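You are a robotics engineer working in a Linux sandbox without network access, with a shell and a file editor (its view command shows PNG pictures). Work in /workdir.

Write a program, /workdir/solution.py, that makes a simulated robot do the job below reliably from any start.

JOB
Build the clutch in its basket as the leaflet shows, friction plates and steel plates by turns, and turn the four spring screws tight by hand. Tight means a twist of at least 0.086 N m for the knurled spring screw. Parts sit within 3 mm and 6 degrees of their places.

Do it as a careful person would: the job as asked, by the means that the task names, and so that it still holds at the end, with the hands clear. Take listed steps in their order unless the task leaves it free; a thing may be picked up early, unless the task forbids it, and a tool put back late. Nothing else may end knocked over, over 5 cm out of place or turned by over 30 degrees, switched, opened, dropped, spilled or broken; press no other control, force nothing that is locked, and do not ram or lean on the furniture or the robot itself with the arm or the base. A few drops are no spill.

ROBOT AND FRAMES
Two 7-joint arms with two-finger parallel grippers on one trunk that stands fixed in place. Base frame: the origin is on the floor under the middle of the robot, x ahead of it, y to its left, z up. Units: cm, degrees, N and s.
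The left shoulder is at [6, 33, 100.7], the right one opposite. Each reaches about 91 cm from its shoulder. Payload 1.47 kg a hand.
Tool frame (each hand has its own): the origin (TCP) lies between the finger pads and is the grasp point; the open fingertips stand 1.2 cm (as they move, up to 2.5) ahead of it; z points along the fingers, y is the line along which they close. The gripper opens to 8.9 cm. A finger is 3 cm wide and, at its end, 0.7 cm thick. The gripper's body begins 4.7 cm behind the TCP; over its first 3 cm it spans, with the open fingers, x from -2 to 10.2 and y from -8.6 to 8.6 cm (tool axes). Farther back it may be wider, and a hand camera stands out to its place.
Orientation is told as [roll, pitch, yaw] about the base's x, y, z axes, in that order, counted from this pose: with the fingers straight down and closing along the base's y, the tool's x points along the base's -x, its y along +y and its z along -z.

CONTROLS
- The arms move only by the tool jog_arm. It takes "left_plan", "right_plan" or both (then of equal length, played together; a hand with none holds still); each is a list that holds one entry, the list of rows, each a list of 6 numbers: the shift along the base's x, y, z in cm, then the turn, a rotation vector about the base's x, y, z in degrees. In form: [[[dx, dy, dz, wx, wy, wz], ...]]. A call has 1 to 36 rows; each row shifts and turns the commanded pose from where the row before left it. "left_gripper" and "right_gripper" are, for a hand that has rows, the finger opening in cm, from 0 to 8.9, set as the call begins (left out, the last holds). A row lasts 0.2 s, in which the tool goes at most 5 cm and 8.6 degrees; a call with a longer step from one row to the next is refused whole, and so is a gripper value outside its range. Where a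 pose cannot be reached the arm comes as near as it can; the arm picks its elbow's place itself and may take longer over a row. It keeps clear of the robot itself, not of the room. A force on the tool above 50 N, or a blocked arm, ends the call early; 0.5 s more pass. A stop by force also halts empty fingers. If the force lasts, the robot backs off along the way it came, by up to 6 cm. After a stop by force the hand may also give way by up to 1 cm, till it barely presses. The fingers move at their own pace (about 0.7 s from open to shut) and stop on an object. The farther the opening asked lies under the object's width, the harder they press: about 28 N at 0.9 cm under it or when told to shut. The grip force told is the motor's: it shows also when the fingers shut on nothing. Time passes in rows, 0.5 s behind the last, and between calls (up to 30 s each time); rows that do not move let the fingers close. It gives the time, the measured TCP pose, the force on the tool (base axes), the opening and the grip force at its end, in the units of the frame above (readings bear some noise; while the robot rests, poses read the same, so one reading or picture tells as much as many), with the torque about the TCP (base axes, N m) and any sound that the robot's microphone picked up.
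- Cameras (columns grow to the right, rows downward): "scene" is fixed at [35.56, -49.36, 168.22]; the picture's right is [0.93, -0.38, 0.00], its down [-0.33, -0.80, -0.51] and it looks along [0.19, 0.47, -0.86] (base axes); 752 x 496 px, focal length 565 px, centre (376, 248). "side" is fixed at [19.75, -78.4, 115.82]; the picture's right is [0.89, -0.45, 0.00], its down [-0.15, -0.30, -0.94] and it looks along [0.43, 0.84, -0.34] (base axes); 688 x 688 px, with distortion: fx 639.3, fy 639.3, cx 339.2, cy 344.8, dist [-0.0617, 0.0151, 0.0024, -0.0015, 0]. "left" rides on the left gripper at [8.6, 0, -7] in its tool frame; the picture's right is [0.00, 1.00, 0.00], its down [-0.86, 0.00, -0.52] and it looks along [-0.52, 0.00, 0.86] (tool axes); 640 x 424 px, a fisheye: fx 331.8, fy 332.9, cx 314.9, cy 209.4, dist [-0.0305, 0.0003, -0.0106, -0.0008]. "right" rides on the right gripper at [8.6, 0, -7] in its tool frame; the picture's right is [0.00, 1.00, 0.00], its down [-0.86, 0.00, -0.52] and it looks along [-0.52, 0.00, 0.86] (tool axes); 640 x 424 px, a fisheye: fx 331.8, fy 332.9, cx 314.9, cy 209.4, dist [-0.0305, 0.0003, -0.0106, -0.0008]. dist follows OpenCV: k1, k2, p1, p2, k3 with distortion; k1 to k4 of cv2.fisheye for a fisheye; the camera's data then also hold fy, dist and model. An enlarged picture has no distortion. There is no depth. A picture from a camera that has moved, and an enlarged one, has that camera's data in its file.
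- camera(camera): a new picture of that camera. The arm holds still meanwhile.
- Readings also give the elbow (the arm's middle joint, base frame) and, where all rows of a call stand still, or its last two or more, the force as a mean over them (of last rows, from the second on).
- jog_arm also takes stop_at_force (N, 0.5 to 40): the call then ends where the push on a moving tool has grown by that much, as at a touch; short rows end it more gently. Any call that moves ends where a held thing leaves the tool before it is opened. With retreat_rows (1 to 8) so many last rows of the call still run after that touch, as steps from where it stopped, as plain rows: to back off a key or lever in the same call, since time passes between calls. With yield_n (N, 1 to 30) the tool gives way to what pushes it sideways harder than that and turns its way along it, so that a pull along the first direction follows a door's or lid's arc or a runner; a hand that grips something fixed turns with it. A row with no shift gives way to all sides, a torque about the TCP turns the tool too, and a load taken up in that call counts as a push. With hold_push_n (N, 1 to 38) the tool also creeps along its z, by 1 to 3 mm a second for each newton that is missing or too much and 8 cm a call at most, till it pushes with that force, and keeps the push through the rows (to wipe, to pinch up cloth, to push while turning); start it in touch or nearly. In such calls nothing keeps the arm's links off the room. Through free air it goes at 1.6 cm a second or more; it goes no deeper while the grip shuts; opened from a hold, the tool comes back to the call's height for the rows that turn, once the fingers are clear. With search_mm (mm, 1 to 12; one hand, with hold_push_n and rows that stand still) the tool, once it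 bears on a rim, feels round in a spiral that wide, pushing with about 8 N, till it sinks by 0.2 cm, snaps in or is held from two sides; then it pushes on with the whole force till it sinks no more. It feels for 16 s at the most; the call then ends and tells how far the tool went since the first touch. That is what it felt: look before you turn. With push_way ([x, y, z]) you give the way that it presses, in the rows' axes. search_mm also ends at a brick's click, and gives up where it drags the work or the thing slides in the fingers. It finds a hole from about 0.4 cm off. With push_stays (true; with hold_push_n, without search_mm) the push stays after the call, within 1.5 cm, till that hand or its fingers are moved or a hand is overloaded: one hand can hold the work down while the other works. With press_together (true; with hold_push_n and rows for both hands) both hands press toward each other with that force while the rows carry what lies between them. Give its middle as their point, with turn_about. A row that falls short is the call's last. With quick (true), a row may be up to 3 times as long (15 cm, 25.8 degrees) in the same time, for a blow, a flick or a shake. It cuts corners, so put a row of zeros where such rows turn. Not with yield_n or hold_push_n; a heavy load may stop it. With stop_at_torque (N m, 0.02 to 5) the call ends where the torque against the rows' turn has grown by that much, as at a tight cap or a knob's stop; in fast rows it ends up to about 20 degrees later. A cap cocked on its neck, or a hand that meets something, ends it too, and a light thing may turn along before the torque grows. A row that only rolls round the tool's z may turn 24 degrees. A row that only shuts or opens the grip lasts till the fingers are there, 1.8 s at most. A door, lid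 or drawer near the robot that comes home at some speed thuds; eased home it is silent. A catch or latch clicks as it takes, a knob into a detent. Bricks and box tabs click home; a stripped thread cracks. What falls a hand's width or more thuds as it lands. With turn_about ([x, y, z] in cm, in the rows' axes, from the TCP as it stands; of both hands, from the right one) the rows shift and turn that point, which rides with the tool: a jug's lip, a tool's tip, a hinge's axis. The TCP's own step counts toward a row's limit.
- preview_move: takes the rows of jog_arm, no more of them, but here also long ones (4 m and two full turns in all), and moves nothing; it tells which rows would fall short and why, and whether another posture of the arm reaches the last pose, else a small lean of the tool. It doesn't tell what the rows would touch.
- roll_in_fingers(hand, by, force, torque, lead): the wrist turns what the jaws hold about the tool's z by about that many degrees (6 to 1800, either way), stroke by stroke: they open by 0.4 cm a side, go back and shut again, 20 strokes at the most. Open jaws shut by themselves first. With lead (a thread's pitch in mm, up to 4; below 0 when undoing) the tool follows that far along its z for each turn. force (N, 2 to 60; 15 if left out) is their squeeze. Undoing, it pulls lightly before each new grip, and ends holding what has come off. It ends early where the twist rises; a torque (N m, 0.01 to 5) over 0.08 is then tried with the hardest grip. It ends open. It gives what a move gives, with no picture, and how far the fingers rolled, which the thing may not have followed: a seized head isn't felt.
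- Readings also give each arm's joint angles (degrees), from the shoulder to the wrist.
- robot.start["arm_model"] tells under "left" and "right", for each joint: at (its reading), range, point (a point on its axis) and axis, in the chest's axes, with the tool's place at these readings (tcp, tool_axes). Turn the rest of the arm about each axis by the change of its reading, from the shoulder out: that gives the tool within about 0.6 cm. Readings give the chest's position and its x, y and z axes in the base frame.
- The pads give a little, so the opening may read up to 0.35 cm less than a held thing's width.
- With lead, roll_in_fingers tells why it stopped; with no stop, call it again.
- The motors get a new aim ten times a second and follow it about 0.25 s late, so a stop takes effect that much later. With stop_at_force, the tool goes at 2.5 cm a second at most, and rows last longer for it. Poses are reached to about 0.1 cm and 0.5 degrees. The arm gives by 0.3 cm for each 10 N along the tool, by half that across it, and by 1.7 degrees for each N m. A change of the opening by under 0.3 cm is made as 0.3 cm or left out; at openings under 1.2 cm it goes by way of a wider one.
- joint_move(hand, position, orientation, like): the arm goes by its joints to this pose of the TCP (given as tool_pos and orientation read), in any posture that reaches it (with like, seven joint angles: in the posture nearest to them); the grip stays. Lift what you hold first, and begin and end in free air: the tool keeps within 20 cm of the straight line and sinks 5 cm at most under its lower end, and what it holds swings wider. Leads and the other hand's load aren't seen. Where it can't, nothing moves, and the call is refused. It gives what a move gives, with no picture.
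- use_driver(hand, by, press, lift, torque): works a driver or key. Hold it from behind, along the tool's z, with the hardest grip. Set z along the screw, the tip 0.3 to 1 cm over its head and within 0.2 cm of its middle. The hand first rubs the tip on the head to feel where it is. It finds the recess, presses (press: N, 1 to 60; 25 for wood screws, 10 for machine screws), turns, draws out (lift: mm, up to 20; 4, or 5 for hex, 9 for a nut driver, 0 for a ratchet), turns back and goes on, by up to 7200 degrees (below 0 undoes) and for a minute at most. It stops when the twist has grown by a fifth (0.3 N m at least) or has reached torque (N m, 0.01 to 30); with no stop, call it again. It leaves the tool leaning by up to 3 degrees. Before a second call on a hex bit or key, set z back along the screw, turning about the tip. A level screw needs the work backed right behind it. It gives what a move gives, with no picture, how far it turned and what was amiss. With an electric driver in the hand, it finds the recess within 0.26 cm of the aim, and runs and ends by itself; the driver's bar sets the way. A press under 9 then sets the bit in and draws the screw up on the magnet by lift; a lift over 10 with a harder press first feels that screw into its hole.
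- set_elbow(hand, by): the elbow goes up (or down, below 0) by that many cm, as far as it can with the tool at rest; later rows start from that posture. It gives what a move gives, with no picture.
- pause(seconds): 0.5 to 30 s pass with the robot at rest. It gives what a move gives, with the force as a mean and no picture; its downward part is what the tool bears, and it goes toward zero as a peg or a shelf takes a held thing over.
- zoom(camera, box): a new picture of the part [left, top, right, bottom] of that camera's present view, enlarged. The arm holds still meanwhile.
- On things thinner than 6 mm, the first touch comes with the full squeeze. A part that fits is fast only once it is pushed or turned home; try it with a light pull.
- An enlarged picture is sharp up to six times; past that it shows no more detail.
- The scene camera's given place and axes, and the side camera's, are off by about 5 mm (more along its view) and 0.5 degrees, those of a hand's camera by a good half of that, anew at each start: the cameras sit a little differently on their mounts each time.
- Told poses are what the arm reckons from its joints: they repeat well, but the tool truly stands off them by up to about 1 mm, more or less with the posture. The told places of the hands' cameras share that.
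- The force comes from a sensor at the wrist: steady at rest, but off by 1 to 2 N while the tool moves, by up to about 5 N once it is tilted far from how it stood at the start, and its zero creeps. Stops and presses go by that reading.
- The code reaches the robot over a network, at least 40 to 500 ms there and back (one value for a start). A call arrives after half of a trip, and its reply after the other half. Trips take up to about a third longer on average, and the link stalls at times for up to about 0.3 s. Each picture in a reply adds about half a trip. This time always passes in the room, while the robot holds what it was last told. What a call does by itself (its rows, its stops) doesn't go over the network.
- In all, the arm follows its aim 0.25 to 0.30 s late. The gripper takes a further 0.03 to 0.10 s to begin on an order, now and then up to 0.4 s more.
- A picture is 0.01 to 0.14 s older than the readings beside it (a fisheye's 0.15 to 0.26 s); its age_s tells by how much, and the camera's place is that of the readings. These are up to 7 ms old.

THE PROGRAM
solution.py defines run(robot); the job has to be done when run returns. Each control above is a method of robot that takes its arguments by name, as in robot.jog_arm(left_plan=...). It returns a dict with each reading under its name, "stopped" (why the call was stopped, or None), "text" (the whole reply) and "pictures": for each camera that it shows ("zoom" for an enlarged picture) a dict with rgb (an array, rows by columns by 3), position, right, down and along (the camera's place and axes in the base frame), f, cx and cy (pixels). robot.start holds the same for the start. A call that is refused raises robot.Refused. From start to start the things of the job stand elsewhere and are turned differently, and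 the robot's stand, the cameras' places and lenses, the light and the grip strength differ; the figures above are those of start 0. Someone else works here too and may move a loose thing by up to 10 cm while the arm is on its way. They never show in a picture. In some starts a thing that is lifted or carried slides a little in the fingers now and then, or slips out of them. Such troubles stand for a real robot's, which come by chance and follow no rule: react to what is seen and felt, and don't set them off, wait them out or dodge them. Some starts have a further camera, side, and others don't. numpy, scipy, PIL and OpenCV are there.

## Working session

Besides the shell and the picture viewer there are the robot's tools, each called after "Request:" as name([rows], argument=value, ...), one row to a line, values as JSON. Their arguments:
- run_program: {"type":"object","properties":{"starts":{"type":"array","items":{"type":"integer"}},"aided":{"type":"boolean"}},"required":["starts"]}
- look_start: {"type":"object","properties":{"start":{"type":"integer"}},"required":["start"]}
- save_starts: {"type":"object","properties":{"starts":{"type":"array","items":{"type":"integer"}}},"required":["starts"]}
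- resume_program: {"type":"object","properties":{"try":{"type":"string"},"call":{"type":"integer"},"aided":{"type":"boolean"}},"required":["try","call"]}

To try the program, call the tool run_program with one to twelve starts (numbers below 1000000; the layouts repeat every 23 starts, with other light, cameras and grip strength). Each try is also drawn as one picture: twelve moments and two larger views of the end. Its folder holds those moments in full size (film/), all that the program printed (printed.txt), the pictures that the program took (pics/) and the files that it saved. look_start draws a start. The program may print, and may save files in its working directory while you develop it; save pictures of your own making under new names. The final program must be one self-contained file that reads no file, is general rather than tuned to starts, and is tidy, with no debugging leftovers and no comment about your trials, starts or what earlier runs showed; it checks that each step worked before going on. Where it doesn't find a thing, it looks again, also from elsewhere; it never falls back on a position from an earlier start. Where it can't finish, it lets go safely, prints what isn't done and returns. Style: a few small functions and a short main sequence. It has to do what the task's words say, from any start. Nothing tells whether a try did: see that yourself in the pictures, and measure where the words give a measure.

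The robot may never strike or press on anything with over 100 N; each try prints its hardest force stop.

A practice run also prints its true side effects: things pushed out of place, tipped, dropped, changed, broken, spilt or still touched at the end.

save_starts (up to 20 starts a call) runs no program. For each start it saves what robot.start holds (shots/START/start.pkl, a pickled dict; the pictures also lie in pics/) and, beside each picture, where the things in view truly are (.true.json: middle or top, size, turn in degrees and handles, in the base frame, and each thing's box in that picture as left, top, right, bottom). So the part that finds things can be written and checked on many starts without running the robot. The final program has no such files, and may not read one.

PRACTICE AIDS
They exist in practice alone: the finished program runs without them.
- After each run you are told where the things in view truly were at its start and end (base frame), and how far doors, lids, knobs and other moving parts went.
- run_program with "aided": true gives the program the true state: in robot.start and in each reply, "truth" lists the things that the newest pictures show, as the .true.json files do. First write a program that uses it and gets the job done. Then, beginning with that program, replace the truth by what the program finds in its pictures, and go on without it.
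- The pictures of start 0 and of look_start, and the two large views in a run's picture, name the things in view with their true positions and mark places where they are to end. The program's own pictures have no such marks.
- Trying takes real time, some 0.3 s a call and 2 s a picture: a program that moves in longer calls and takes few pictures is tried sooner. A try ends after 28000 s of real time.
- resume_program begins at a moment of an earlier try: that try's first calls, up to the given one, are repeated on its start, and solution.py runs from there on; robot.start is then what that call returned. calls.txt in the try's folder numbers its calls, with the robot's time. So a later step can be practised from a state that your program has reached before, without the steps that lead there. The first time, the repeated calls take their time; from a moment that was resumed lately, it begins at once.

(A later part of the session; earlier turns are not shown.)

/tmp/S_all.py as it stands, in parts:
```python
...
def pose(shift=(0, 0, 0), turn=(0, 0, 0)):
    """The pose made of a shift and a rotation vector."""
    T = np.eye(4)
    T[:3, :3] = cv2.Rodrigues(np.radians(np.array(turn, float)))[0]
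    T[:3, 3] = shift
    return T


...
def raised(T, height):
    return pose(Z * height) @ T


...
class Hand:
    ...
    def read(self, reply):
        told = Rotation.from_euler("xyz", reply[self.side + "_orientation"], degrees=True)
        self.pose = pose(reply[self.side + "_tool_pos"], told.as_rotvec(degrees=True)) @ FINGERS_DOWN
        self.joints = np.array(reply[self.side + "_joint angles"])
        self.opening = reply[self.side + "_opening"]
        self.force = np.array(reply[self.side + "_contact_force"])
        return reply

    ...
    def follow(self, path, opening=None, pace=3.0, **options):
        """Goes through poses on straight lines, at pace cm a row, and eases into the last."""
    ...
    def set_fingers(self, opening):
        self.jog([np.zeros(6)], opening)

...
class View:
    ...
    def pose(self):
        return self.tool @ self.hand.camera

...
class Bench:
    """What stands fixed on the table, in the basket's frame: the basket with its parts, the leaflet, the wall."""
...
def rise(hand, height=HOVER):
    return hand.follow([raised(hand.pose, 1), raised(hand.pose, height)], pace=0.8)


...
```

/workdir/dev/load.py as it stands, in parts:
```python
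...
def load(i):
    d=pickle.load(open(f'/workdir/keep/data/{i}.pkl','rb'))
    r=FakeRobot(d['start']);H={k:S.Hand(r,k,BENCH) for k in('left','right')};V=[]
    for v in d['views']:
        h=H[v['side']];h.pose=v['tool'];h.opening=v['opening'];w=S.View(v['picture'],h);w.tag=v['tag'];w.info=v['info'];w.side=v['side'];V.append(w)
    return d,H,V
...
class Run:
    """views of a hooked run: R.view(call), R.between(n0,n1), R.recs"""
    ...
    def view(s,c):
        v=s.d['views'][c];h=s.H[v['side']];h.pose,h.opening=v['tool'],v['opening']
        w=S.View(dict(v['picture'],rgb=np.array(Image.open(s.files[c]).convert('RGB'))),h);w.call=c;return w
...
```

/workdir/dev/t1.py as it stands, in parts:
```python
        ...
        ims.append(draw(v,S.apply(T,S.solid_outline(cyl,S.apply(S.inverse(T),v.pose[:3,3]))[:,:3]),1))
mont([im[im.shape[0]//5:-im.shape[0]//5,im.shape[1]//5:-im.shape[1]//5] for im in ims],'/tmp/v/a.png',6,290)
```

```bash
cd /workdir; cat dev/hook.py dev/summ.py dev/load.py dev/build.sh dev/sub.py dev/py dev/fake.py; ls runs/028_start22 runs/028_start22/film; du -sh runs keep; df -h /workdir | tail -1
```

```text
# ======== dev hook
import pickle as _pk, time as _time, traceback as _tb
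np.set_printoptions(precision=2, suppress=True, linewidth=170)
_S = dict(n=0, truth=[], t=0, recs=[], views={})
def _log(*a):
    with open('log.txt', 'a') as f: print('[%d %.0fs]' % (_S['n'], _S['t']), *a, file=f)
class _Robot:
    def __init__(s, r): s.r = r; s.start = r.start; s.Refused = r.Refused
    def __getattr__(s, name):
        def call(**kw):
            _S['n'] += 1
            try: rep = getattr(s.r, name)(**kw)
            except s.r.Refused as e: _log('REFUSED', name, e); raise
            _S['t'] = rep.get('time', _S['t'])
            if rep.get('truth'): _S['truth'] = rep['truth']
            extra = [l[:230] for l in rep['text'].split('\n') if not l.startswith(('left_', 'right_', 'time', 'chest')) and 'joints allow' not in l]
            if name not in ('zoom', 'camera', 'set_elbow') and (rep['stopped'] or name != 'jog_arm' or extra): _log('  ', name, extra)
            return rep
        return call
def _near(p, word):
    c = [t for t in _S['truth'] if word in t['name'] and ('screw' not in t['name'] or word == 'screw') and 'block' not in t['name'] and 'centre' in t]
    if not c: return ''
    t = min(c, key=lambda t: np.linalg.norm(np.array(t['centre']) - p))
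    return 'err %s true tilt %s' % (p - t['centre'], t.get('tilt'))
_C = {'friction plate': -.15, 'steel plate': -.1, 'pressure plate': .3, 'spring': 0, 'screw': -.2}
def _desc(part, T):
    c = apply(T, Z * _C[part.name]); return '%s tilt %.0f %s' % (c, tilt(T), _near(c, part.name))
_vi = View.__init__
def _view_init(s, picture, hand):
    _vi(s, picture, hand); s.call = _S['n']
    if picture is not hand.robot.start['pictures'][hand.side]: _S['views'][s.call] = dict(side=hand.side, tool=s.tool, opening=s.opening, picture={k: v for k, v in picture.items() if k != 'rgb'}, truth=_S['truth'])
View.__init__ = _view_init
def _wrap(name, after):
    f = globals()[name]
    def g(*a, **k):
        t0 = _time.process_time(); n0 = _S['n']
        try: r = f(*a, **k)
        except Trouble as e: _log(name, 'TROUBLE', e); _S['recs'].append((name + '!', n0, _S['n'], [x for x in a if isinstance(x, np.ndarray)])); raise
        after(r, _time.process_time() - t0, n0, *a, **k); return r
    globals()[name] = g
_q = []
_wrap('fit', lambda r, dt, n0, *a, **k: _q.append(r[1]))
def _best():
    q = max(_q, default=0); s = _sh[-1] if _sh else -1; _q.clear(); _sh.clear(); return 'q%.2f s%.2f' % (q, s)
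_sh = []
_wrap('showing', lambda r, *a, **k: _sh.append(r))
def _ins(r, dt, n0, hand, part, point, *a, **k):
    _log('inspect', hand.side[0], part.name, _best(), _desc(part, r.pose) if r else ('NONE at', point), '%.1fs' % dt)
    _S['recs'].append(('inspect', n0, _S['n'], part.name, point, r and r.pose, a, k.get('starts')))
_wrap('inspect', _ins)
def _ref(r, dt, n0, hand, part, held):
    if not isinstance(part, SmallPart): _log('  refit', _best(), 'moved', step_between(held, r), _desc(part, hand.pose @ r)); _S['recs'].append(('refit', n0, _S['n'], part.name, hand.pose @ held, hand.pose @ r))
_wrap('refit', _ref)
def _rf(r, dt, n0, hand, part, T, grip): _log('  reach_for', _best(), _desc(part, T), 'out', way_out(part, T, r)); _S['recs'].append(('reach', n0, _S['n'], part.name, T, grip.pose))
_wrap('reach_for', _rf)
_wrap('pick', lambda *a, **k: None); _wrap('place', lambda *a, **k: None); _wrap('put_back', lambda *a, **k: _log('put_back')); _wrap('choose', lambda *a, **k: None)
def _plan(r, dt, n0, part, found, goals, roughest=None):
    if r.hand is None: _log('plan', found.hand.side[0], 'none', 'direct' if roughest else 'relay', '%.1fs' % dt); return
    _log('plan', r.hand.side[0], 'total %.1f grip %.1f crowd %.1f w%.2f lean %.0f goal %s' % (r.cost, r.grip.cost, crowding(found, surroundings(part, found), r.pose @ r.grip.pose, r.grip.width + part.approach), r.grip.width, angle_between(r.grip.pose[:3, 2], -Z), r.goal[:3, 3]), '%.1fs' % dt)
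_wrap('plan', _plan)
_wrap('route', lambda r, dt, n0, hand, *a: dt > .5 and _log('  long route %.1fs' % dt, len(r)))
_wrap('lower', lambda r, dt, n0, hand, *a, **k: _log('  lower off %.2f' % r, 'F', hand.force, 'j', hand.joints.round()))
def _cal(r, dt, n0, hand, views, guess):
    _log('calibrate', hand.side, r, len(views), hand.basket[:3, 3], hand.camera[:3, 3], np.round(sorted(_q)[::-1][:40:4], 2)); _q.clear(); _S[hand.side] = dict(camera=hand.camera, basket=hand.basket, colour=hand.table_colour); _S['bench'] = hand.bench
_wrap('calibrate', _cal)
def _sw(r, dt, n0, hand, T, *a, **k):
    e = step_between(hand.pose, T)
    if abs(e / np.repeat([.15, .7], 3)).max() > 1: _log('  swing miss', hand.side[0], e, hand.joints.round())
_wrap('swing', _sw)
_wrap('candidates', lambda r, dt, n0, part, view: _log('candidates', part.name, r[:5, :2].round().tolist()))
_run = run
def run(robot):
    try: _run(_Robot(robot))
    except Exception: _log(_tb.format_exc()); print(_tb.format_exc()[-100:])
    _pk.dump(dict(recs=_S['recs'], views=_S['views'], left=_S.get('left'), right=_S.get('right'), leaflet=_S['bench'].leaflet if 'bench' in _S else None, model={k: v for k, v in robot.start.items() if k != 'pictures'}), open('recs.pkl', 'wb'))
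"""summ.py PREFIX: anomalies in the logs of runs/PREFIX_start*"""
import sys,glob,re,numpy as np
for d in sorted(glob.glob(f'/workdir/runs/{sys.argv[1]}_start*'),key=lambda d:int(d.split('start')[-1])):
    L=open(d+'/log.txt').read().split('\n');out=[];n=dict(plan=0,none=0)
    for l in L:
        if ' plan ' in l: n['plan']+=1
        if 'NONE' in l: n['none']+=1
        bad=any(w in l for w in('TROUBLE','REFUSED','Traceback','Error','Trouble','swing miss','left the tool','first touch','False','blocked','fell short','could not'))
        m=re.search(r'lower off ([\d.]+)',l)
        if m and float(m[1])>.25: bad=True
        m=re.search(r'err \[([^\]]*)\]',l)
        if m:
            e=np.array(m[1].split(),float)
            if np.hypot(*e[:2])>.2 or abs(e[2])>.36: bad=True
        if 'jog_arm [' in l and 'changed by as much' not in l: bad=True
        if 'roll_in' in l and 'stopped' in l and 'rose' not in l: bad=True
        if bad: out.append(re.sub(r'; the commanded pose[^\'"]*','',l)[:int(sys.argv[3]) if len(sys.argv)>3 else 170])
    print('==',d.split('/')[-1],n,L[-2][:14]); print('\n'.join(out[:int(sys.argv[2]) if len(sys.argv)>2 else 12]))
    import pickle,os
    if os.path.exists(d+'/recs.pkl'):
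        V=pickle.load(open(d+'/recs.pkl','rb'))['views'];seen={}
        for c,v in V.items():
            for t in v['truth']:
                if t['name'] in('leaflet','drilled screw block','wooden plate rest'):
                    p=np.array(t['centre']);k=next((k for k in seen if k[0]==t['name'] and np.linalg.norm(seen[k]-p)<(7 if 'rest' in k[0] else 99)),None)
                    if k is None: seen[(t['name'],c,p[0])]=p
                    elif np.linalg.norm(seen[k]-p)>.15: print('MOVED',c,t['name'],(p-seen[k]).round(1));seen[k]=p
import pickle,sys,glob,types,numpy as np
sys.path.insert(0,'/workdir/dev')
def lib():
    src=''.join(open(f).read() for f in sorted(glob.glob('/workdir/src/*.py')))
    m=types.ModuleType('S');open('/tmp/S_all.py','w').write(src);exec(compile(src,'/tmp/S_all.py','exec'),m.__dict__);return m
S=lib()
class FakeRobot:
    def __init__(s,start): s.start=start
    class Refused(Exception): pass
BENCH=S.Bench()
def load(i):
    d=pickle.load(open(f'/workdir/keep/data/{i}.pkl','rb'))
    r=FakeRobot(d['start']);H={k:S.Hand(r,k,BENCH) for k in('left','right')};V=[]
    for v in d['views']:
        h=H[v['side']];h.pose=v['tool'];h.opening=v['opening'];w=S.View(v['picture'],h);w.tag=v['tag'];w.info=v['info'];w.side=v['side'];V.append(w)
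    return d,H,V
PAL={'table':(40,60,140),'dark':(255,0,255),'gold':(255,255,0),'flat':(160,130,90),'red':(255,0,0),'lining':(0,200,0),'steel':(230,230,230)}
def classes(v):
    im=np.zeros_like(v.rgb)
    for k,c in PAL.items(): im[v.shows[k]]=c
    return im
np.set_printoptions(precision=2,suppress=True,linewidth=170)
import cv2
TR={0:(64,4),6:(64,-1),7:(44,9),13:(64,14),16:(64,4),20:(39,14)}
def cal(i):
    d,H,V=load(i)
    for k in H: S.calibrate(H[k],[v for v in V if v.side==k and v.tag=='basket'],S.pose([*TR[i],74]))
    return d,H,V
def draw(v,P,scale=1.5,col=(0,255,0)):
    im=cv2.resize((255*(v.rgb/255)**.7).astype('uint8'),None,fx=scale,fy=scale,interpolation=cv2.INTER_CUBIC)
    for u in (v.project(P)+.5)*scale-.5: cv2.circle(im,(int(u[0]*8),int(u[1]*8)),8,col,-1,cv2.LINE_AA,3)
    return im
def rimpts(rims,T): return S.apply(T,np.vstack([S.arc(r,np.arange(0,360,10),S.Z*z)[:,:3] for z,r in rims]))
from PIL import Image
import os
class Run:
    """views of a hooked run: R.view(call), R.between(n0,n1), R.recs"""
    def __init__(s,name):
        s.dir=name if os.path.isdir(name) else '/workdir/runs/'+name
        d=s.d=pickle.load(open(s.dir+'/recs.pkl','rb'));s.recs=d['recs']
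        import json
        st=dict(d['model']);st['pictures']={k:dict(json.load(open(f'{s.dir}/pics/000_{k}.json')),rgb=np.array(Image.open(f'{s.dir}/pics/000_{k}.png').convert('RGB'))) for k in('left','right')}
        s.bench=S.Bench();s.robot=FakeRobot(st);s.H={k:S.Hand(s.robot,k,s.bench) for k in('left','right')};s.bench.hands=list(s.H.values())
        if d['leaflet'] is not None: s.bench.leaflet=d['leaflet']
        for k,h in s.H.items():
            if d[k]: h.camera,h.basket=d[k].get('camera',h.camera),d[k]['basket']
        s.calls=sorted(c for c in d['views'] if c>0);s.files=dict(zip(s.calls,[f for f in sorted(glob.glob(s.dir+'/pics/*.png'),key=lambda f:int(os.path.basename(f).split('_')[0])) if '/000_' not in f]))
    def view(s,c):
        v=s.d['views'][c];h=s.H[v['side']];h.pose,h.opening=v['tool'],v['opening']
        w=S.View(dict(v['picture'],rgb=np.array(Image.open(s.files[c]).convert('RGB'))),h);w.call=c;return w
    def between(s,a,b): return [s.view(c) for c in s.calls if a<c<=b]
PARTS={p.name:p for p in (S.FRICTION,S.STEEL,S.PRESSURE,S.SPRING,S.SCREW)}
def show(v,part,T,scale=1,col=(0,255,0)): return draw(v,S.apply(T,part.shape(S.apply(S.inverse(T),v.pose[:3,3]))[:,:3]),scale,col)
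#!/bin/bash
# build.sh [extra dev files]: concatenates src (+ hooks) into solution.py
cd /workdir; cat src/*.py "$@" > solution.py; python -m py_compile solution.py && wc -l solution.py
def sub(p,a,b):
    p='/workdir/'+(p if '/' in p else __import__('glob').glob('/workdir/src/'+p+'_*.py')[0][9:])
    s=open(p).read();assert s.count(a)==1,(p,a,s.count(a));open(p,'w').write(s.replace(a,b))
def swap(p,name,text):
    """replace top-level def/class `name` by text"""
    import re
    p=__import__('glob').glob('/workdir/src/'+p+'_*.py')[0];s=open(p).read()
    m=re.search(r'^(def|class) '+name+r'\b.*?(?=^\S|\Z)',s,re.S|re.M) ;a=m.start();n=re.search(r'^\S',s[a+1:].split('\n',1)[1],re.M)
    b=len(s) if n is None else a+1+len(s[a+1:].split('\n',1)[0])+1+n.start()
    open(p,'w').write(s[:a]+(text.strip('\n')+'\n\n\n' if text.strip() else '')+s[b:])
#!/bin/bash
cd /workdir; PYTHONPATH=$PYTHONPATH:/workdir/dev exec python "$@"
"""a bench with no pictures: fake(bx,by,leaflet) -> bench, hands"""
from load import *
_start=pickle.load(open('/workdir/shots/0/start.pkl','rb'))
def fake(bx,by,leaflet=(15.6,0),stage=0):
    b=S.Bench();r=FakeRobot(_start);b.hands=[S.Hand(r,k,b) for k in('left','right')]
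    for h in b.hands: h.basket=S.pose([bx,by,74.])
    b.leaflet=np.array([*leaflet,0.])
    if stage>=1: b.add([0*S.Z],5.8,5.6);b.add([0*S.Z],1.1,6.85)
    if stage>=2: b.add(S.POSTS,.9,7.85)
    for p in S.POSTS[:max(0,stage-2)]: b.add([p],1,9)
    return b
runs/028_start22:
calls.txt
film
film.png
log.txt
pics
printed.txt
recs.pkl
solution.py

runs/028_start22/film:
00_0s.png
01_62s.png
02_113s.png
03_210s.png
04_338s.png
05_526s.png
06_758s.png
07_998s.png
08_1258s.png
09_1702s.png
10_2096s.png
11_2490s.png
1008M	runs
679M	keep
/dev/vda        252G  3.8G   78G   5% /
```

```bash
cd /workdir; cat runs/028_start22/log.txt | cut -c1-200 | tail -150
```

```text
[546 1662s] inspect r screw q0.84 s0.96 [ 83.44 -11.94  74.91] tilt 97 err [ 0.04  0.06 -0.09] true tilt 99 1.2s
[546 1662s] plan r none direct 0.1s
[548 1668s] plan r none relay 0.2s
[550 1672s] candidates screw [[84.0, -12.0]]
[552 1676s] candidates screw [[84.0, -12.0]]
[554 1680s] candidates screw []
[558 1689s] candidates screw []
[560 1692s] candidates screw []
[562 1698s] candidates screw []
[564 1702s] candidates screw []
[564 1702s] choose TROUBLE no screw is to be seen where it can be gripped
[567 1710s] candidates screw [[61.0, 22.0], [84.0, -12.0]]
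[571 1720s] inspect r screw q0.00 s-1.00 ('NONE at', array([61.27, 22.49, 75.36])) 0.2s
[576 1729s] inspect r screw q0.78 s0.96 [ 83.43 -11.96  74.97] tilt 97 err [ 0.03  0.04 -0.03] true tilt 99 1.2s
[576 1729s] plan r none direct 0.1s
[578 1735s] plan r none relay 0.2s
[580 1739s] candidates screw [[84.0, -12.0]]
[582 1743s] candidates screw [[84.0, -12.0]]
[584 1747s] candidates screw []
[588 1755s] candidates screw []
[590 1759s] candidates screw []
[592 1764s] candidates screw []
[594 1769s] candidates screw []
[594 1769s] choose TROUBLE no screw is to be seen where it can be gripped
[597 1777s] candidates screw []
[599 1780s] candidates screw [[84.0, -12.0]]
[604 1788s] inspect r screw q0.85 s0.97 [ 83.43 -11.94  74.98] tilt 97 err [ 0.03  0.06 -0.02] true tilt 99 1.1s
[604 1788s] plan r none direct 0.1s
[606 1795s] plan r total 10.2 grip 7.3 crowd 0.0 w2.10 lean 115 goal [ -1.47 -39.21   0.97] 0.2s
[608 1799s] candidates screw [[84.0, -12.0]]
[610 1803s] candidates screw []
[614 1811s] candidates screw []
[616 1815s] candidates screw []
[618 1820s] candidates screw []
[620 1825s] candidates screw []
[623 1836s]   reach_for q0.71 s1.00 [ 83.43 -11.94  75.23] tilt 97 err [0.03 0.06 0.23] true tilt 99 out [0. 0. 0.]
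[624 1840s]   lower off 0.05 F [-0.4  0.9 -1.9] j [14. 69. -5. 51. 28. 37. 40.]
[625 1841s] pick TROUBLE the grip on the screw is 1.1 cm wide
[625 1841s] put_back
[632 1858s] inspect r screw q0.53 s0.00 ('NONE at', array([57.1 , 12.09, 82.46])) 0.5s
[634 1862s] candidates screw [[61.0, 22.0]]
[639 1874s] inspect r screw q0.00 s-1.00 ('NONE at', array([61.27, 22.49, 75.36])) 0.2s
[641 1880s] candidates screw [[85.0, -11.0]]
[647 1890s] inspect r screw q0.81 s0.96 [ 83.68 -11.14  75.  ] tilt 99 err [-0.02  0.06 -0.  ] true tilt 100 1.1s
[647 1890s] plan r none direct 0.1s
[649 1897s] plan r none relay 0.1s
[651 1900s] candidates screw []
[653 1904s] candidates screw []
[657 1912s] candidates screw []
[659 1916s] candidates screw []
[661 1922s] candidates screw []
[663 1926s] candidates screw []
[663 1926s] choose TROUBLE no screw is to be seen where it can be gripped
[668 1940s] inspect r screw q0.51 s0.00 ('NONE at', array([57.1 , 12.09, 82.46])) 0.5s
[671 1945s] candidates screw [[61.0, 23.0]]
[676 1956s] inspect r screw q0.00 s-1.00 ('NONE at', array([61.27, 22.99, 75.36])) 0.2s
[678 1961s] candidates screw [[84.0, -12.0]]
[684 1972s] inspect r screw q0.80 s0.96 [ 83.67 -11.15  74.96] tilt 98 err [-0.03  0.05 -0.04] true tilt 100 1.1s
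[684 1972s] plan r none direct 0.1s
[686 1978s] plan r none relay 0.2s
[688 1982s] candidates screw []
[690 1986s] candidates screw []
[693 1993s] candidates screw []
[695 1997s] candidates screw []
[697 2003s] candidates screw []
[699 2007s] candidates screw []
[699 2007s] choose TROUBLE no screw is to be seen where it can be gripped
[704 2020s] inspect r screw q0.54 s0.00 ('NONE at', array([57.1 , 12.09, 82.46])) 0.5s
[707 2026s] candidates screw [[61.0, 22.0]]
[712 2037s] inspect r screw q0.00 s-1.00 ('NONE at', array([61.27, 22.49, 75.36])) 0.2s
[714 2042s] candidates screw [[84.0, -11.0]]
[720 2052s] inspect r screw q0.80 s0.96 [ 83.67 -11.16  74.92] tilt 98 err [-0.03  0.04 -0.08] true tilt 100 1.1s
[720 2052s] plan r none direct 0.1s
[722 2059s] plan r none relay 0.2s
[724 2062s] candidates screw []
[726 2066s] candidates screw []
[729 2074s] candidates screw []
[731 2078s] candidates screw []
[733 2083s] candidates screw []
[735 2087s] candidates screw []
[735 2087s] choose TROUBLE no screw is to be seen where it can be gripped
[740 2101s] inspect r screw q0.54 s0.00 ('NONE at', array([57.1 , 12.09, 82.46])) 0.5s
[743 2106s] candidates screw []
[746 2111s] candidates screw [[84.0, -11.0]]
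[751 2120s] inspect r screw q0.78 s0.96 [ 83.69 -11.18  75.04] tilt 98 err [-0.01  0.02  0.04] true tilt 100 1.1s
[751 2120s] plan r none direct 0.1s
[753 2127s] plan r none relay 0.2s
[755 2130s] candidates screw []
[757 2134s] candidates screw []
[761 2142s] candidates screw []
[763 2146s] candidates screw []
[766 2153s] candidates screw []
[768 2157s] candidates screw []
[768 2157s] choose TROUBLE no screw is to be seen where it can be gripped
[774 2171s] inspect r screw q0.53 s0.00 ('NONE at', array([57.1 , 12.09, 82.46])) 0.5s
[777 2177s] candidates screw [[61.0, 23.0]]
[782 2188s] inspect r screw q0.00 s-1.00 ('NONE at', array([61.27, 22.74, 75.36])) 0.2s
[784 2193s] candidates screw [[84.0, -12.0]]
[790 2204s] inspect r screw q0.81 s0.96 [ 83.66 -11.12  74.96] tilt 99 err [-0.04  0.08 -0.04] true tilt 100 1.1s
[790 2204s] plan r none direct 0.1s
[792 2210s] plan r none relay 0.2s
[794 2213s] candidates screw []
[796 2218s] candidates screw []
[800 2226s] candidates screw []
[802 2230s] candidates screw []
[804 2235s] candidates screw []
[806 2240s] candidates screw []
[806 2240s] choose TROUBLE no screw is to be seen where it can be gripped
[812 2254s] inspect r screw q0.53 s0.00 ('NONE at', array([57.1 , 12.09, 82.46])) 0.5s
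[814 2258s] candidates screw [[61.0, 22.0]]
[819 2270s] inspect r screw q0.00 s-1.00 ('NONE at', array([61.27, 22.49, 75.36])) 0.2s
[821 2274s] candidates screw [[85.0, -11.0]]
[826 2284s] inspect r screw q0.81 s0.96 [ 83.68 -11.14  74.98] tilt 98 err [-0.02  0.06 -0.02] true tilt 100 1.1s
[826 2284s] plan r none direct 0.1s
[828 2290s] plan r none relay 0.1s
[830 2294s] candidates screw []
[832 2298s] candidates screw []
[836 2306s] candidates screw []
[838 2310s] candidates screw []
[840 2315s] candidates screw []
[842 2320s] candidates screw []
[842 2320s] choose TROUBLE no screw is to be seen where it can be gripped
[848 2334s] inspect r screw q0.52 s0.00 ('NONE at', array([57.1 , 12.09, 82.46])) 0.4s
[851 2340s] candidates screw []
[854 2344s] candidates screw [[85.0, -11.0]]
[859 2354s] inspect r screw q0.81 s0.96 [ 83.68 -11.17  75.02] tilt 99 err [-0.02  0.03  0.02] true tilt 100 1.1s
[859 2354s] plan r none direct 0.1s
[861 2360s] plan r none relay 0.1s
[863 2364s] candidates screw []
[865 2368s] candidates screw []
[869 2376s] candidates screw []
[871 2380s] candidates screw []
[874 2386s] candidates screw []
[876 2391s] candidates screw []
[876 2391s] choose TROUBLE no screw is to be seen where it can be gripped
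[882 2406s] inspect r screw q0.52 s0.00 ('NONE at', array([57.1 , 12.09, 82.46])) 0.5s
[885 2411s] candidates screw [[61.0, 22.0], [57.0, 23.0]]
[890 2422s] inspect r screw q0.00 s-1.00 ('NONE at', array([61.27, 22.49, 75.36])) 0.2s
[896 2434s] inspect r screw q0.00 s-1.00 ('NONE at', array([56.52, 22.74, 75.36])) 0.2s
[898 2440s] candidates screw [[84.0, -11.0]]
[904 2450s] inspect r screw q0.72 s0.96 [ 83.68 -11.1   74.93] tilt 98 err [-0.02  0.1  -0.07] true tilt 100 1.0s
[904 2450s] plan r none direct 0.1s
[906 2457s] plan r none relay 0.1s
[908 2460s] candidates screw []
[910 2464s] candidates screw []
[914 2472s] candidates screw []
[916 2476s] candidates screw []
[918 2482s] candidates screw []
[920 2486s] candidates screw []
[920 2486s] choose TROUBLE no screw is to be seen where it can be gripped
```

```bash
cd /workdir; mkdir -p keep/runs; for s in 20 22; do cp -r runs/028_start$s keep/runs/; done; awk -F'[][ ]' '$2>=290 && $2<=420' runs/028_start22/log.txt | cut -c1-260
```

```text
[296 632s] inspect r spring q0.74 s0.57 [57.12 12.07 80.92] tilt 3 err [0.02 0.07 0.22] true tilt 0 0.7s
[298 637s] candidates screw [[71.0, -0.0], [77.0, -22.0], [76.0, -14.0], [84.0, -12.0]]
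[304 648s] inspect r screw q0.77 s0.96 [70.26 -0.71 75.06] tilt 97 err [ 0.06 -0.11  0.06] true tilt 98 1.1s
[304 648s] plan r none direct 0.2s
[307 654s] plan r total 2.9 grip 2.9 crowd 0.0 w1.68 lean 115 goal [ -1.47 -39.21   0.97] 0.5s
[309 661s]   reach_for q0.71 s1.00 [70.26 -0.71 75.06] tilt 97 err [ 0.06 -0.11  0.06] true tilt 98 out [0. 0. 0.]
[310 665s]   lower off 0.10 F [-0.3  0.1 -0.1] j [ 37.  54. -13.  76.  16.  31. -35.]
[316 679s]   lower off 0.12 F [-0.5  0.   2.6] j [ 32.  26. -20. 128.  30.  13. -22.]
[324 694s] inspect r screw q0.70 s1.00 [ 57.29 -25.27  74.98] tilt 94 err [ 0.09  0.03 -0.02] true tilt 99 1.4s
[324 694s] plan r total 2.5 grip 1.0 crowd 0.0 w1.68 lean 90 goal [1.91 1.91 8.5 ] 0.4s
[326 700s]   reach_for q0.84 s0.92 [ 57.29 -25.27  74.98] tilt 94 err [ 0.09  0.03 -0.02] true tilt 99 out [0. 0. 0.]
[327 704s]   lower off 0.04 F [-0.1 -0.1 -0.3] j [ 17.  32. -11. 107.  13.  46.  -9.]
[333 719s]    jog_arm ["stopped in row 4 (right hand): the force on the tool changed by as much as was asked; the commanded pose now lies on the row's line, as far along as the tool got"]
[334 720s]    jog_arm ["stopped in row 2 (right hand): the force on the tool changed by as much as was asked; the commanded pose now lies on the row's line, as far along as the tool got"]
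[334 720s]   lower off 2.33 F [-0.2  1.1 -1.1] j [  12.   63.   16.   72.   86.   73. -134.]
[335 728s]    jog_arm ['the right tool went since the first touch: [-0.23, 0.29, -0.62]', 'stopped in row 5 (right hand): it sank and bears again, or is held from two sides; the commanded pose is now the measured one']
[343 742s] inspect r screw q0.84 s1.00 [60.96 15.87 82.25] tilt 0 err [ 0.06 -0.03  0.05] true tilt 0 1.6s
[348 762s]   lower off 0.11 F [ 0.  -0.2  0.5] j [ 12.  27.   5. 101.  -3.  52. -26.]
[349 823s]    roll_in_fingers ['fingers rolled: 1060.0', 'strokes: 7']
[350 898s]    roll_in_fingers ['fingers rolled: 1029.0', 'strokes: 8', 'stopped: the twist at the wrist rose to the torque asked for']
[351 909s]    roll_in_fingers ['fingers rolled: 1.0', 'strokes: 2', 'stopped: the twist at the wrist rose to the torque asked for']
[358 924s] inspect l screw q0.70 s0.64 [60.85 15.87 81.51] tilt 0 err [-0.05 -0.03 -0.09] true tilt 0 1.4s
[361 935s] candidates screw [[61.0, 22.0], [77.0, -22.0], [76.0, -15.0], [84.0, -12.0]]
[366 946s] inspect r screw q0.00 s-1.00 ('NONE at', array([61.27, 22.49, 75.36])) 0.2s
[372 957s] inspect r screw q0.82 s0.97 [ 75.95 -22.66  75.1 ] tilt 98 err [-0.05 -0.06  0.1 ] true tilt 98 1.2s
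[372 957s] plan r none direct 0.2s
[374 963s] plan r total 2.9 grip 2.9 crowd 0.0 w1.68 lean 115 goal [ -1.47 -39.21   0.97] 0.5s
[376 970s]   reach_for q0.75 s1.00 [ 75.95 -22.66  75.1 ] tilt 98 err [-0.05 -0.06  0.1 ] true tilt 98 out [0. 0. 0.]
[377 974s]   lower off 0.09 F [-0.7  0.3  0. ] j [ 17.  52. -10.  80.  11.  31. -26.]
[380 981s]    jog_arm ['stopped in row 14 (right hand): the held thing left the tool; the commanded pose is now the measured one']
[380 981s] swing TROUBLE the arm was stopped on its way
[380 981s] place TROUBLE the arm was stopped on its way
[380 981s] put_back
[387 994s] inspect r screw q0.53 s0.00 ('NONE at', array([57.11, 15.91, 82.46])) 0.6s
[390 999s] candidates screw [[61.0, -24.0], [76.0, -14.0], [84.0, -12.0]]
[397 1011s] inspect r screw q0.79 s0.44 [ 61.36 -24.47  75.46] tilt 180 err [-0.04 -0.07  0.16] true tilt 180 1.2s
[397 1011s] plan r none direct 0.1s
[400 1017s] plan r total 7.2 grip 5.0 crowd 0.0 w0.56 lean 130 goal [-15.17  -8.45   1.37] 1.8s
[403 1025s]   reach_for q0.94 s1.00 [ 61.36 -24.47  75.46] tilt 180 err [-0.04 -0.07  0.16] true tilt 180 out [0. 0. 0.]
[404 1029s]   lower off 0.09 F [-0.4  0.5 -0.6] j [-21.  38.  26. 141.  -4. -43. -20.]
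[410 1046s]   lower off 0.12 F [-0.8 -0.5  2.4] j [ 77.  28. -22. 122. -46.  29. -67.]
[418 1061s] inspect r screw q0.74 s0.80 [43.6   5.69 75.01] tilt 99 err [ 0.   -0.01  0.01] true tilt 99 1.5s
[418 1061s] plan r total 2.6 grip 1.0 crowd 0.0 w1.68 lean 90 goal [-1.91  1.91  8.5 ] 0.4s
[420 1067s]   reach_for q0.84 s0.92 [43.6   5.69 75.01] tilt 99 err [ 0.   -0.01  0.01] true tilt 99 out [0. 0. 0.]
```

```bash
cd /workdir; cat > /tmp/a.py <<'E'
from load import *
R=Run('028_start22')
last=None
for c in R.calls:
    v=R.d['views'][c]
    s=[(np.round(t['centre'],1).tolist(),t.get('tilt')) for t in v['truth'] if 'spring' in t['name'] and 'screw' not in t['name'] and 'centre' in t]
    if c>240 and c<420: print(c,v['side'][0],s)
E
dev/py /tmp/a.py | cut -c1-200 | head -70
```

```text
247 r [([60.9, 16.0, 80.7], 0), ([64.1, -11.6, 75.1], 0), ([61.1, -6.9, 75.1], 0), ([57.1, 15.9, 80.7], 0)]
249 r [([60.9, 16.0, 80.7], 0), ([64.1, -11.6, 75.1], 0), ([61.1, -6.9, 75.1], 0), ([57.1, 15.9, 80.7], 0)]
250 r [([60.9, 16.0, 80.7], 0), ([64.1, -11.6, 75.1], 0), ([61.1, -6.9, 75.1], 0), ([57.1, 15.9, 80.7], 0)]
252 r [([60.9, 16.0, 80.7], 0), ([64.1, -11.6, 75.1], 0), ([61.1, -6.9, 75.1], 0), ([57.1, 15.9, 80.7], 0)]
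254 r [([60.9, 16.0, 80.7], 0), ([64.1, -11.6, 75.1], 0), ([61.1, -6.9, 75.1], 0), ([57.1, 15.9, 80.7], 0)]
257 r [([60.9, 16.0, 80.7], 0), ([64.1, -11.6, 75.1], 0), ([61.1, -6.9, 75.1], 0), ([57.1, 15.9, 80.7], 0)]
258 r [([60.9, 16.0, 80.7], 0), ([64.1, -11.6, 75.1], 0), ([61.1, -6.9, 75.1], 0), ([57.1, 15.9, 80.7], 0)]
260 r [([60.9, 16.0, 80.7], 0), ([64.1, -11.6, 75.1], 0), ([61.1, -6.9, 75.1], 0), ([57.1, 15.9, 80.7], 0)]
270 r [([60.9, 16.0, 80.7], 0), ([64.1, -11.6, 75.1], 0), ([60.9, 12.1, 80.7], 0), ([57.1, 15.9, 80.7], 0)]
272 r [([60.9, 16.0, 80.7], 0), ([64.1, -11.6, 75.1], 0), ([60.9, 12.1, 80.7], 0), ([57.1, 15.9, 80.7], 0)]
273 r [([60.9, 16.0, 80.7], 0), ([64.1, -11.6, 75.1], 0), ([60.9, 12.1, 80.7], 0), ([57.1, 15.9, 80.7], 0)]
275 r [([60.9, 16.0, 80.7], 0), ([64.1, -11.6, 75.1], 0), ([60.9, 12.1, 80.7], 0), ([57.1, 15.9, 80.7], 0)]
277 r [([60.9, 16.0, 80.7], 0), ([64.1, -11.6, 75.1], 0), ([60.9, 12.1, 80.7], 0), ([57.1, 15.9, 80.7], 0)]
280 r [([60.9, 16.0, 80.7], 0), ([64.1, -11.6, 75.1], 0), ([60.9, 12.1, 80.7], 0), ([57.1, 15.9, 80.7], 0)]
281 r [([60.9, 16.0, 80.7], 0), ([64.1, -11.6, 75.1], 0), ([60.9, 12.1, 80.7], 0), ([57.1, 15.9, 80.7], 0)]
283 r [([60.9, 16.0, 80.7], 0), ([64.1, -11.6, 75.1], 0), ([60.9, 12.1, 80.7], 0), ([57.1, 15.9, 80.7], 0)]
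293 r [([61.4, 15.9, 81.9], 29), ([57.1, 12.0, 80.7], 0), ([73.7, 7.0, 74.9], 90), ([57.2, 16.0, 80.7], 0)]
295 r [([61.4, 15.9, 81.9], 29), ([57.1, 12.0, 80.7], 0), ([73.7, 7.0, 74.9], 90), ([57.2, 16.0, 80.7], 0)]
296 r [([61.4, 15.9, 81.9], 29), ([57.1, 12.0, 80.7], 0), ([73.7, 7.0, 74.9], 90), ([57.2, 16.0, 80.7], 0)]
298 r [([61.4, 15.9, 81.9], 29), ([57.1, 12.0, 80.7], 0), ([73.7, 7.0, 74.9], 90), ([57.2, 16.0, 80.7], 0)]
300 r [([61.4, 15.9, 81.9], 29), ([57.1, 12.0, 80.7], 0), ([73.7, 7.0, 74.9], 90), ([57.2, 16.0, 80.7], 0)]
303 r [([61.4, 15.9, 81.9], 29), ([57.1, 12.0, 80.7], 0), ([73.7, 7.0, 74.9], 90), ([57.2, 16.0, 80.7], 0)]
304 r [([61.4, 15.9, 81.9], 29), ([57.1, 12.0, 80.7], 0), ([73.7, 7.0, 74.9], 90), ([57.2, 16.0, 80.7], 0)]
307 r [([61.4, 15.9, 81.9], 29), ([57.1, 12.0, 80.7], 0), ([73.7, 7.0, 74.9], 90), ([57.2, 16.0, 80.7], 0)]
309 r [([61.4, 15.9, 81.9], 29), ([57.1, 12.0, 80.7], 0), ([73.7, 7.0, 74.9], 90), ([57.2, 16.0, 80.7], 0)]
320 r [([61.4, 15.9, 81.9], 29), ([57.1, 12.0, 80.7], 0), ([73.7, 7.0, 74.9], 90), ([57.2, 16.0, 80.7], 0)]
323 r [([61.4, 15.9, 81.9], 29), ([57.1, 12.0, 80.7], 0), ([73.7, 7.0, 74.9], 90), ([57.2, 16.0, 80.7], 0)]
324 r [([61.4, 15.9, 81.9], 29), ([57.1, 12.0, 80.7], 0), ([73.7, 7.0, 74.9], 90), ([57.2, 16.0, 80.7], 0)]
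326 r [([61.4, 15.9, 81.9], 29), ([57.1, 12.0, 80.7], 0), ([73.7, 7.0, 74.9], 90), ([57.2, 16.0, 80.7], 0)]
339 r [([61.0, 15.9, 80.7], 0), ([57.1, 12.0, 80.7], 0), ([73.7, 7.0, 74.9], 90), ([57.2, 16.0, 80.7], 0)]
342 r [([61.0, 15.9, 80.7], 0), ([57.1, 12.0, 80.7], 0), ([73.7, 7.0, 74.9], 90), ([57.2, 16.0, 80.7], 0)]
343 r [([61.0, 15.9, 80.7], 0), ([57.1, 12.0, 80.7], 0), ([73.7, 7.0, 74.9], 90), ([57.2, 16.0, 80.7], 0)]
355 l [([61.0, 15.9, 80.7], 0), ([57.1, 12.1, 80.7], 0), ([73.7, 7.0, 74.9], 90), ([57.2, 16.0, 80.7], 0)]
357 l [([61.0, 15.9, 80.7], 0), ([57.1, 12.1, 80.7], 0), ([73.7, 7.0, 74.9], 90), ([57.2, 16.0, 80.7], 0)]
358 l [([61.0, 15.9, 80.7], 0), ([57.1, 12.1, 80.7], 0), ([73.7, 7.0, 74.9], 90), ([57.2, 16.0, 80.7], 0)]
361 r [([61.0, 15.9, 80.7], 0), ([57.1, 12.1, 80.7], 0), ([73.7, 7.0, 74.9], 90), ([57.2, 16.0, 80.7], 0)]
363 r [([61.0, 15.9, 80.7], 0), ([57.1, 12.1, 80.7], 0), ([73.7, 7.0, 74.9], 90), ([57.2, 16.0, 80.7], 0)]
366 r [([61.0, 15.9, 80.7], 0), ([57.1, 12.1, 80.7], 0), ([73.7, 7.0, 74.9], 90), ([57.2, 16.0, 80.7], 0)]
368 r [([61.0, 15.9, 80.7], 0), ([57.1, 12.1, 80.7], 0), ([73.7, 7.0, 74.9], 90), ([57.2, 16.0, 80.7], 0)]
371 r [([61.0, 15.9, 80.7], 0), ([57.1, 12.1, 80.7], 0), ([73.7, 7.0, 74.9], 90), ([57.2, 16.0, 80.7], 0)]
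372 r [([61.0, 15.9, 80.7], 0), ([57.1, 12.1, 80.7], 0), ([73.7, 7.0, 74.9], 90), ([57.2, 16.0, 80.7], 0)]
374 r [([61.0, 15.9, 80.7], 0), ([57.1, 12.1, 80.7], 0), ([73.7, 7.0, 74.9], 90), ([57.2, 16.0, 80.7], 0)]
376 r [([61.0, 15.9, 80.7], 0), ([57.1, 12.1, 80.7], 0), ([73.7, 7.0, 74.9], 90), ([57.2, 16.0, 80.7], 0)]
384 r [([61.0, 15.9, 80.7], 0), ([57.1, 12.1, 80.7], 0), ([73.7, 7.0, 74.9], 90), ([57.2, 16.0, 80.7], 0)]
387 r [([61.0, 15.9, 80.7], 0), ([57.1, 12.1, 80.7], 0), ([73.7, 7.0, 74.9], 90), ([57.2, 16.0, 80.7], 0)]
390 r [([61.0, 15.9, 80.7], 0), ([57.1, 12.1, 80.7], 0), ([73.7, 7.0, 74.9], 90), ([57.2, 16.0, 80.7], 0)]
393 r [([61.0, 15.9, 80.7], 0), ([57.1, 12.1, 80.7], 0), ([73.7, 7.0, 74.9], 90), ([57.2, 16.0, 80.7], 0)]
396 r [([61.0, 15.9, 80.7], 0), ([57.1, 12.1, 80.7], 0), ([73.7, 7.0, 74.9], 90), ([57.2, 16.0, 80.7], 0)]
397 r [([61.0, 15.9, 80.7], 0), ([57.1, 12.1, 80.7], 0), ([73.7, 7.0, 74.9], 90), ([57.2, 16.0, 80.7], 0)]
400 r [([61.0, 15.9, 80.7], 0), ([57.1, 12.1, 80.7], 0), ([73.7, 7.0, 74.9], 90), ([57.2, 16.0, 80.7], 0)]
403 r [([61.0, 15.9, 80.7], 0), ([57.1, 12.1, 80.7], 0), ([73.7, 7.0, 74.9], 90), ([57.2, 16.0, 80.7], 0)]
414 r [([61.0, 15.9, 80.7], 0), ([57.1, 12.1, 80.7], 0), ([73.7, 7.0, 74.9], 90), ([57.2, 16.0, 80.7], 0)]
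417 r [([61.0, 15.9, 80.7], 0), ([57.1, 12.1, 80.7], 0), ([73.7, 7.0, 74.9], 90), ([57.2, 16.0, 80.7], 0)]
418 r [([61.0, 15.9, 80.7], 0), ([57.1, 12.1, 80.7], 0), ([73.7, 7.0, 74.9], 90), ([57.2, 16.0, 80.7], 0)]
```

```bash
cd /workdir; awk -F'[][ ]' '$2>=200 && $2<=297' runs/028_start22/log.txt | cut -c1-220; sed -n 280,296p runs/028_start22/calls.txt | cut -c1-200
```

```text
[202 428s] inspect l pressure plate q0.93 s1.00 [58.98 13.95 79.75] tilt 1 err [-0.02  0.05 -0.05] true tilt 0 1.1s
[205 438s] candidates spring [[61.0, -1.0], [62.0, -20.0], [61.0, -7.0], [64.0, -12.0], [38.0, -15.0]]
[211 448s] inspect r spring q0.70 s0.80 [60.87 -1.17 75.17] tilt 0 err [-0.03 -0.07  0.07] true tilt 0 0.5s
[211 448s] plan r total 1.1 grip 1.1 crowd 0.0 w1.75 lean 22 goal [1.91 1.91 6.7 ] 1.0s
[213 453s]   reach_for q0.84 s0.72 [60.87 -1.17 75.17] tilt 0 err [-0.03 -0.07  0.07] true tilt 0 out [0. 0. 0.]
[214 458s]   lower off 0.04 F [ 0.   0.5 -0.4] j [ 30.  34.   0. 111.   5.  13.  -8.]
[219 471s]   lower off 0.11 F [-0.5  0.4  1.8] j [42. 45. -0. 81. -1. 32.  4.]
[226 482s] inspect r spring q0.73 s0.73 [60.97 15.92 80.88] tilt 2 err [ 0.07 -0.08  0.18] true tilt 0 0.7s
[228 488s] candidates spring [[62.0, -20.0], [61.0, -7.0], [64.0, -12.0], [38.0, -15.0], [38.0, -45.0]]
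[235 499s] inspect r spring q0.78 s0.63 [ 61.75 -20.05  75.  ] tilt 0 err [ 0.05 -0.05 -0.1 ] true tilt 0 0.5s
[235 499s] plan r total 0.8 grip 0.6 crowd 0.0 w1.75 lean 12 goal [-1.91  1.91  6.7 ] 0.9s
[237 504s]   reach_for q0.71 s0.81 [ 61.75 -20.05  75.  ] tilt 0 err [ 0.05 -0.05 -0.1 ] true tilt 0 out [0. 0. 0.]
[238 508s]   lower off 0.07 F [-0.2  0.5 -0.2] j [ 20.  29.  -7. 116.   7.  24.  -3.]
[243 522s]   lower off 0.06 F [-0.1  0.4 -0.4] j [42. 47.  3. 74. -3. 48.  6.]
[250 533s] inspect r spring q0.72 s0.67 [57.18 15.84 81.01] tilt 1 err [ 0.08 -0.06  0.31] true tilt 0 0.7s
[252 538s] candidates spring [[61.0, -7.0], [64.0, -12.0], [38.0, -15.0], [54.0, -46.0], [48.0, -51.0]]
[258 548s] inspect r spring q0.65 s0.62 [61.11 -6.99 75.16] tilt 0 err [ 0.01 -0.09  0.06] true tilt 0 0.5s
[258 548s] plan r total 0.9 grip 0.6 crowd 0.0 w1.75 lean 12 goal [ 1.91 -1.91  6.7 ] 0.9s
[260 554s]   reach_for q0.82 s0.91 [61.11 -6.99 75.16] tilt 0 err [ 0.01 -0.09  0.06] true tilt 0 out [0. 0. 0.]
[261 558s]   lower off 0.09 F [-0.1  0.4  0. ] j [ 27.  34.  -2. 107.   3.  28.  -6.]
[266 571s]   lower off 0.13 F [0.4 0.9 2.2] j [38. 47.  2. 73. -2. 48.  0.]
[273 582s] inspect r spring q0.74 s0.70 [60.89 12.12 80.82] tilt 1 err [-0.01  0.02  0.12] true tilt 0 0.7s
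[275 588s] candidates spring [[64.0, -12.0], [38.0, -15.0], [38.0, -45.0], [55.0, -46.0], [38.0, -8.0]]
[281 598s] inspect r spring q0.71 s0.65 [ 64.1  -11.68  75.19] tilt 0 err [-0.   -0.08  0.09] true tilt 0 0.5s
[281 598s] plan r total 0.6 grip 0.6 crowd 0.0 w1.75 lean 12 goal [-1.91 -1.91  6.7 ] 1.1s
[283 603s]   reach_for q0.77 s0.91 [ 64.1  -11.68  75.19] tilt 0 err [-0.   -0.08  0.09] true tilt 0 out [0. 0. 0.]
[284 607s]   lower off 0.07 F [-0.2  0.4  0.1] j [ 28.  36.  -8. 104.   8.  30.  -1.]
[289 621s]    jog_arm ["stopped in row 16 (right hand): the force on the tool changed by as much as was asked; the commanded pose now lies on the row's line, as far along as the tool got"]
[289 621s]   lower off 0.14 F [-0.2  0.2 -0.5] j [42. 41. -1. 84. -0. 43.  2.]
[296 632s] inspect r spring q0.74 s0.57 [57.12 12.07 80.92] tilt 3 err [0.02 0.07 0.22] true tilt 0 0.7s
280 597.9 s zoom
281 598.4 s camera
282 602.9 s jog_arm
283 603.1 s zoom
284 607.3 s jog_arm
285 608.4 s jog_arm
286 611.2 s jog_arm
287 614.5 s jog_arm
288 616.5 s jog_arm
289 620.6 s jog_arm
290 621.7 s jog_arm
291 624.5 s jog_arm
292 627.5 s jog_arm
293 627.6 s zoom
294 631.9 s jog_arm
295 632.0 s zoom
296 632.8 s camera
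```

```bash
cd /workdir; mkdir -p /tmp/v; cat > /tmp/a.py <<'E'
from load import *
R=Run('028_start22')
ims=[]
for c in (273,283,293,295,296,298):
    v=R.view(c); im=cv2.resize((255*(v.rgb/255)**.7).astype('uint8'),(480,360)); cv2.putText(im,str(c),(5,20),0,.7,(255,255,0),2); ims.append(im)
Image.fromarray(np.vstack([np.hstack(ims[:3]),np.hstack(ims[3:])])).save('/tmp/v/a.png')
E
dev/py /tmp/a.py
```

```text
(no output)
```

View /tmp/v/a.png

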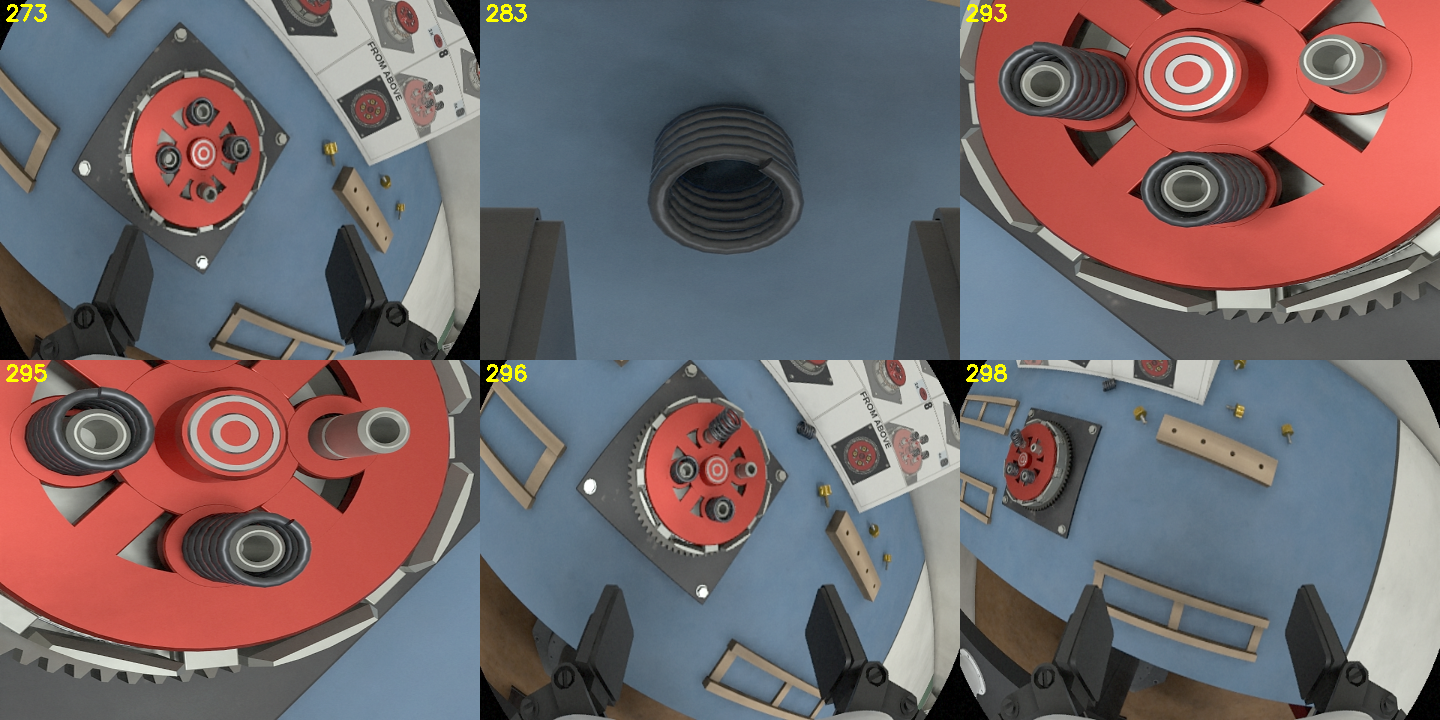

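```bash
cd /workdir
cat > dev/e_replay.py <<'E'

# ======== dev: replay of a spring placement
def run(robot):
    bench = Bench()
    import pickle
    d = pickle.load(open('/workdir/keep/runs/028_start22/recs.pkl', 'rb'))
    class H(Hand):
        def __init__(s, robot, side):
            s.robot, s.side = robot, side; s.read(robot.start)
    hand = H(robot, 'right')
    def tell(tag):
        r = robot.camera(camera='right')
        print(tag, hand.pose[:3, 3].round(2), hand.force, hand.opening, [(t['name'][:6], np.round(t['centre'], 2).tolist(), t.get('tilt')) for t in r['truth'] if t['name'] in ('clutch spring', 'spring') or 'pressure' in t['name'] or ('spring' in t['name'] and 'screw' not in t['name'])])
    print(hand.pose.round(2))
    tell('start')
    end = raised(hand.pose, -3.5)
    for h in (2.5, 1.5, 1, .6, .3, .15, 0):
        ok = hand.follow([raised(end, h)], pace=.3, stop_at_force=4); tell('h%.2f %s' % (h, ok))
    hand.set_fingers(2.55); tell('open')
    rise(hand); tell('up')
E
dev/build.sh dev/e_replay.py
```

```text
1200 solution.py
```

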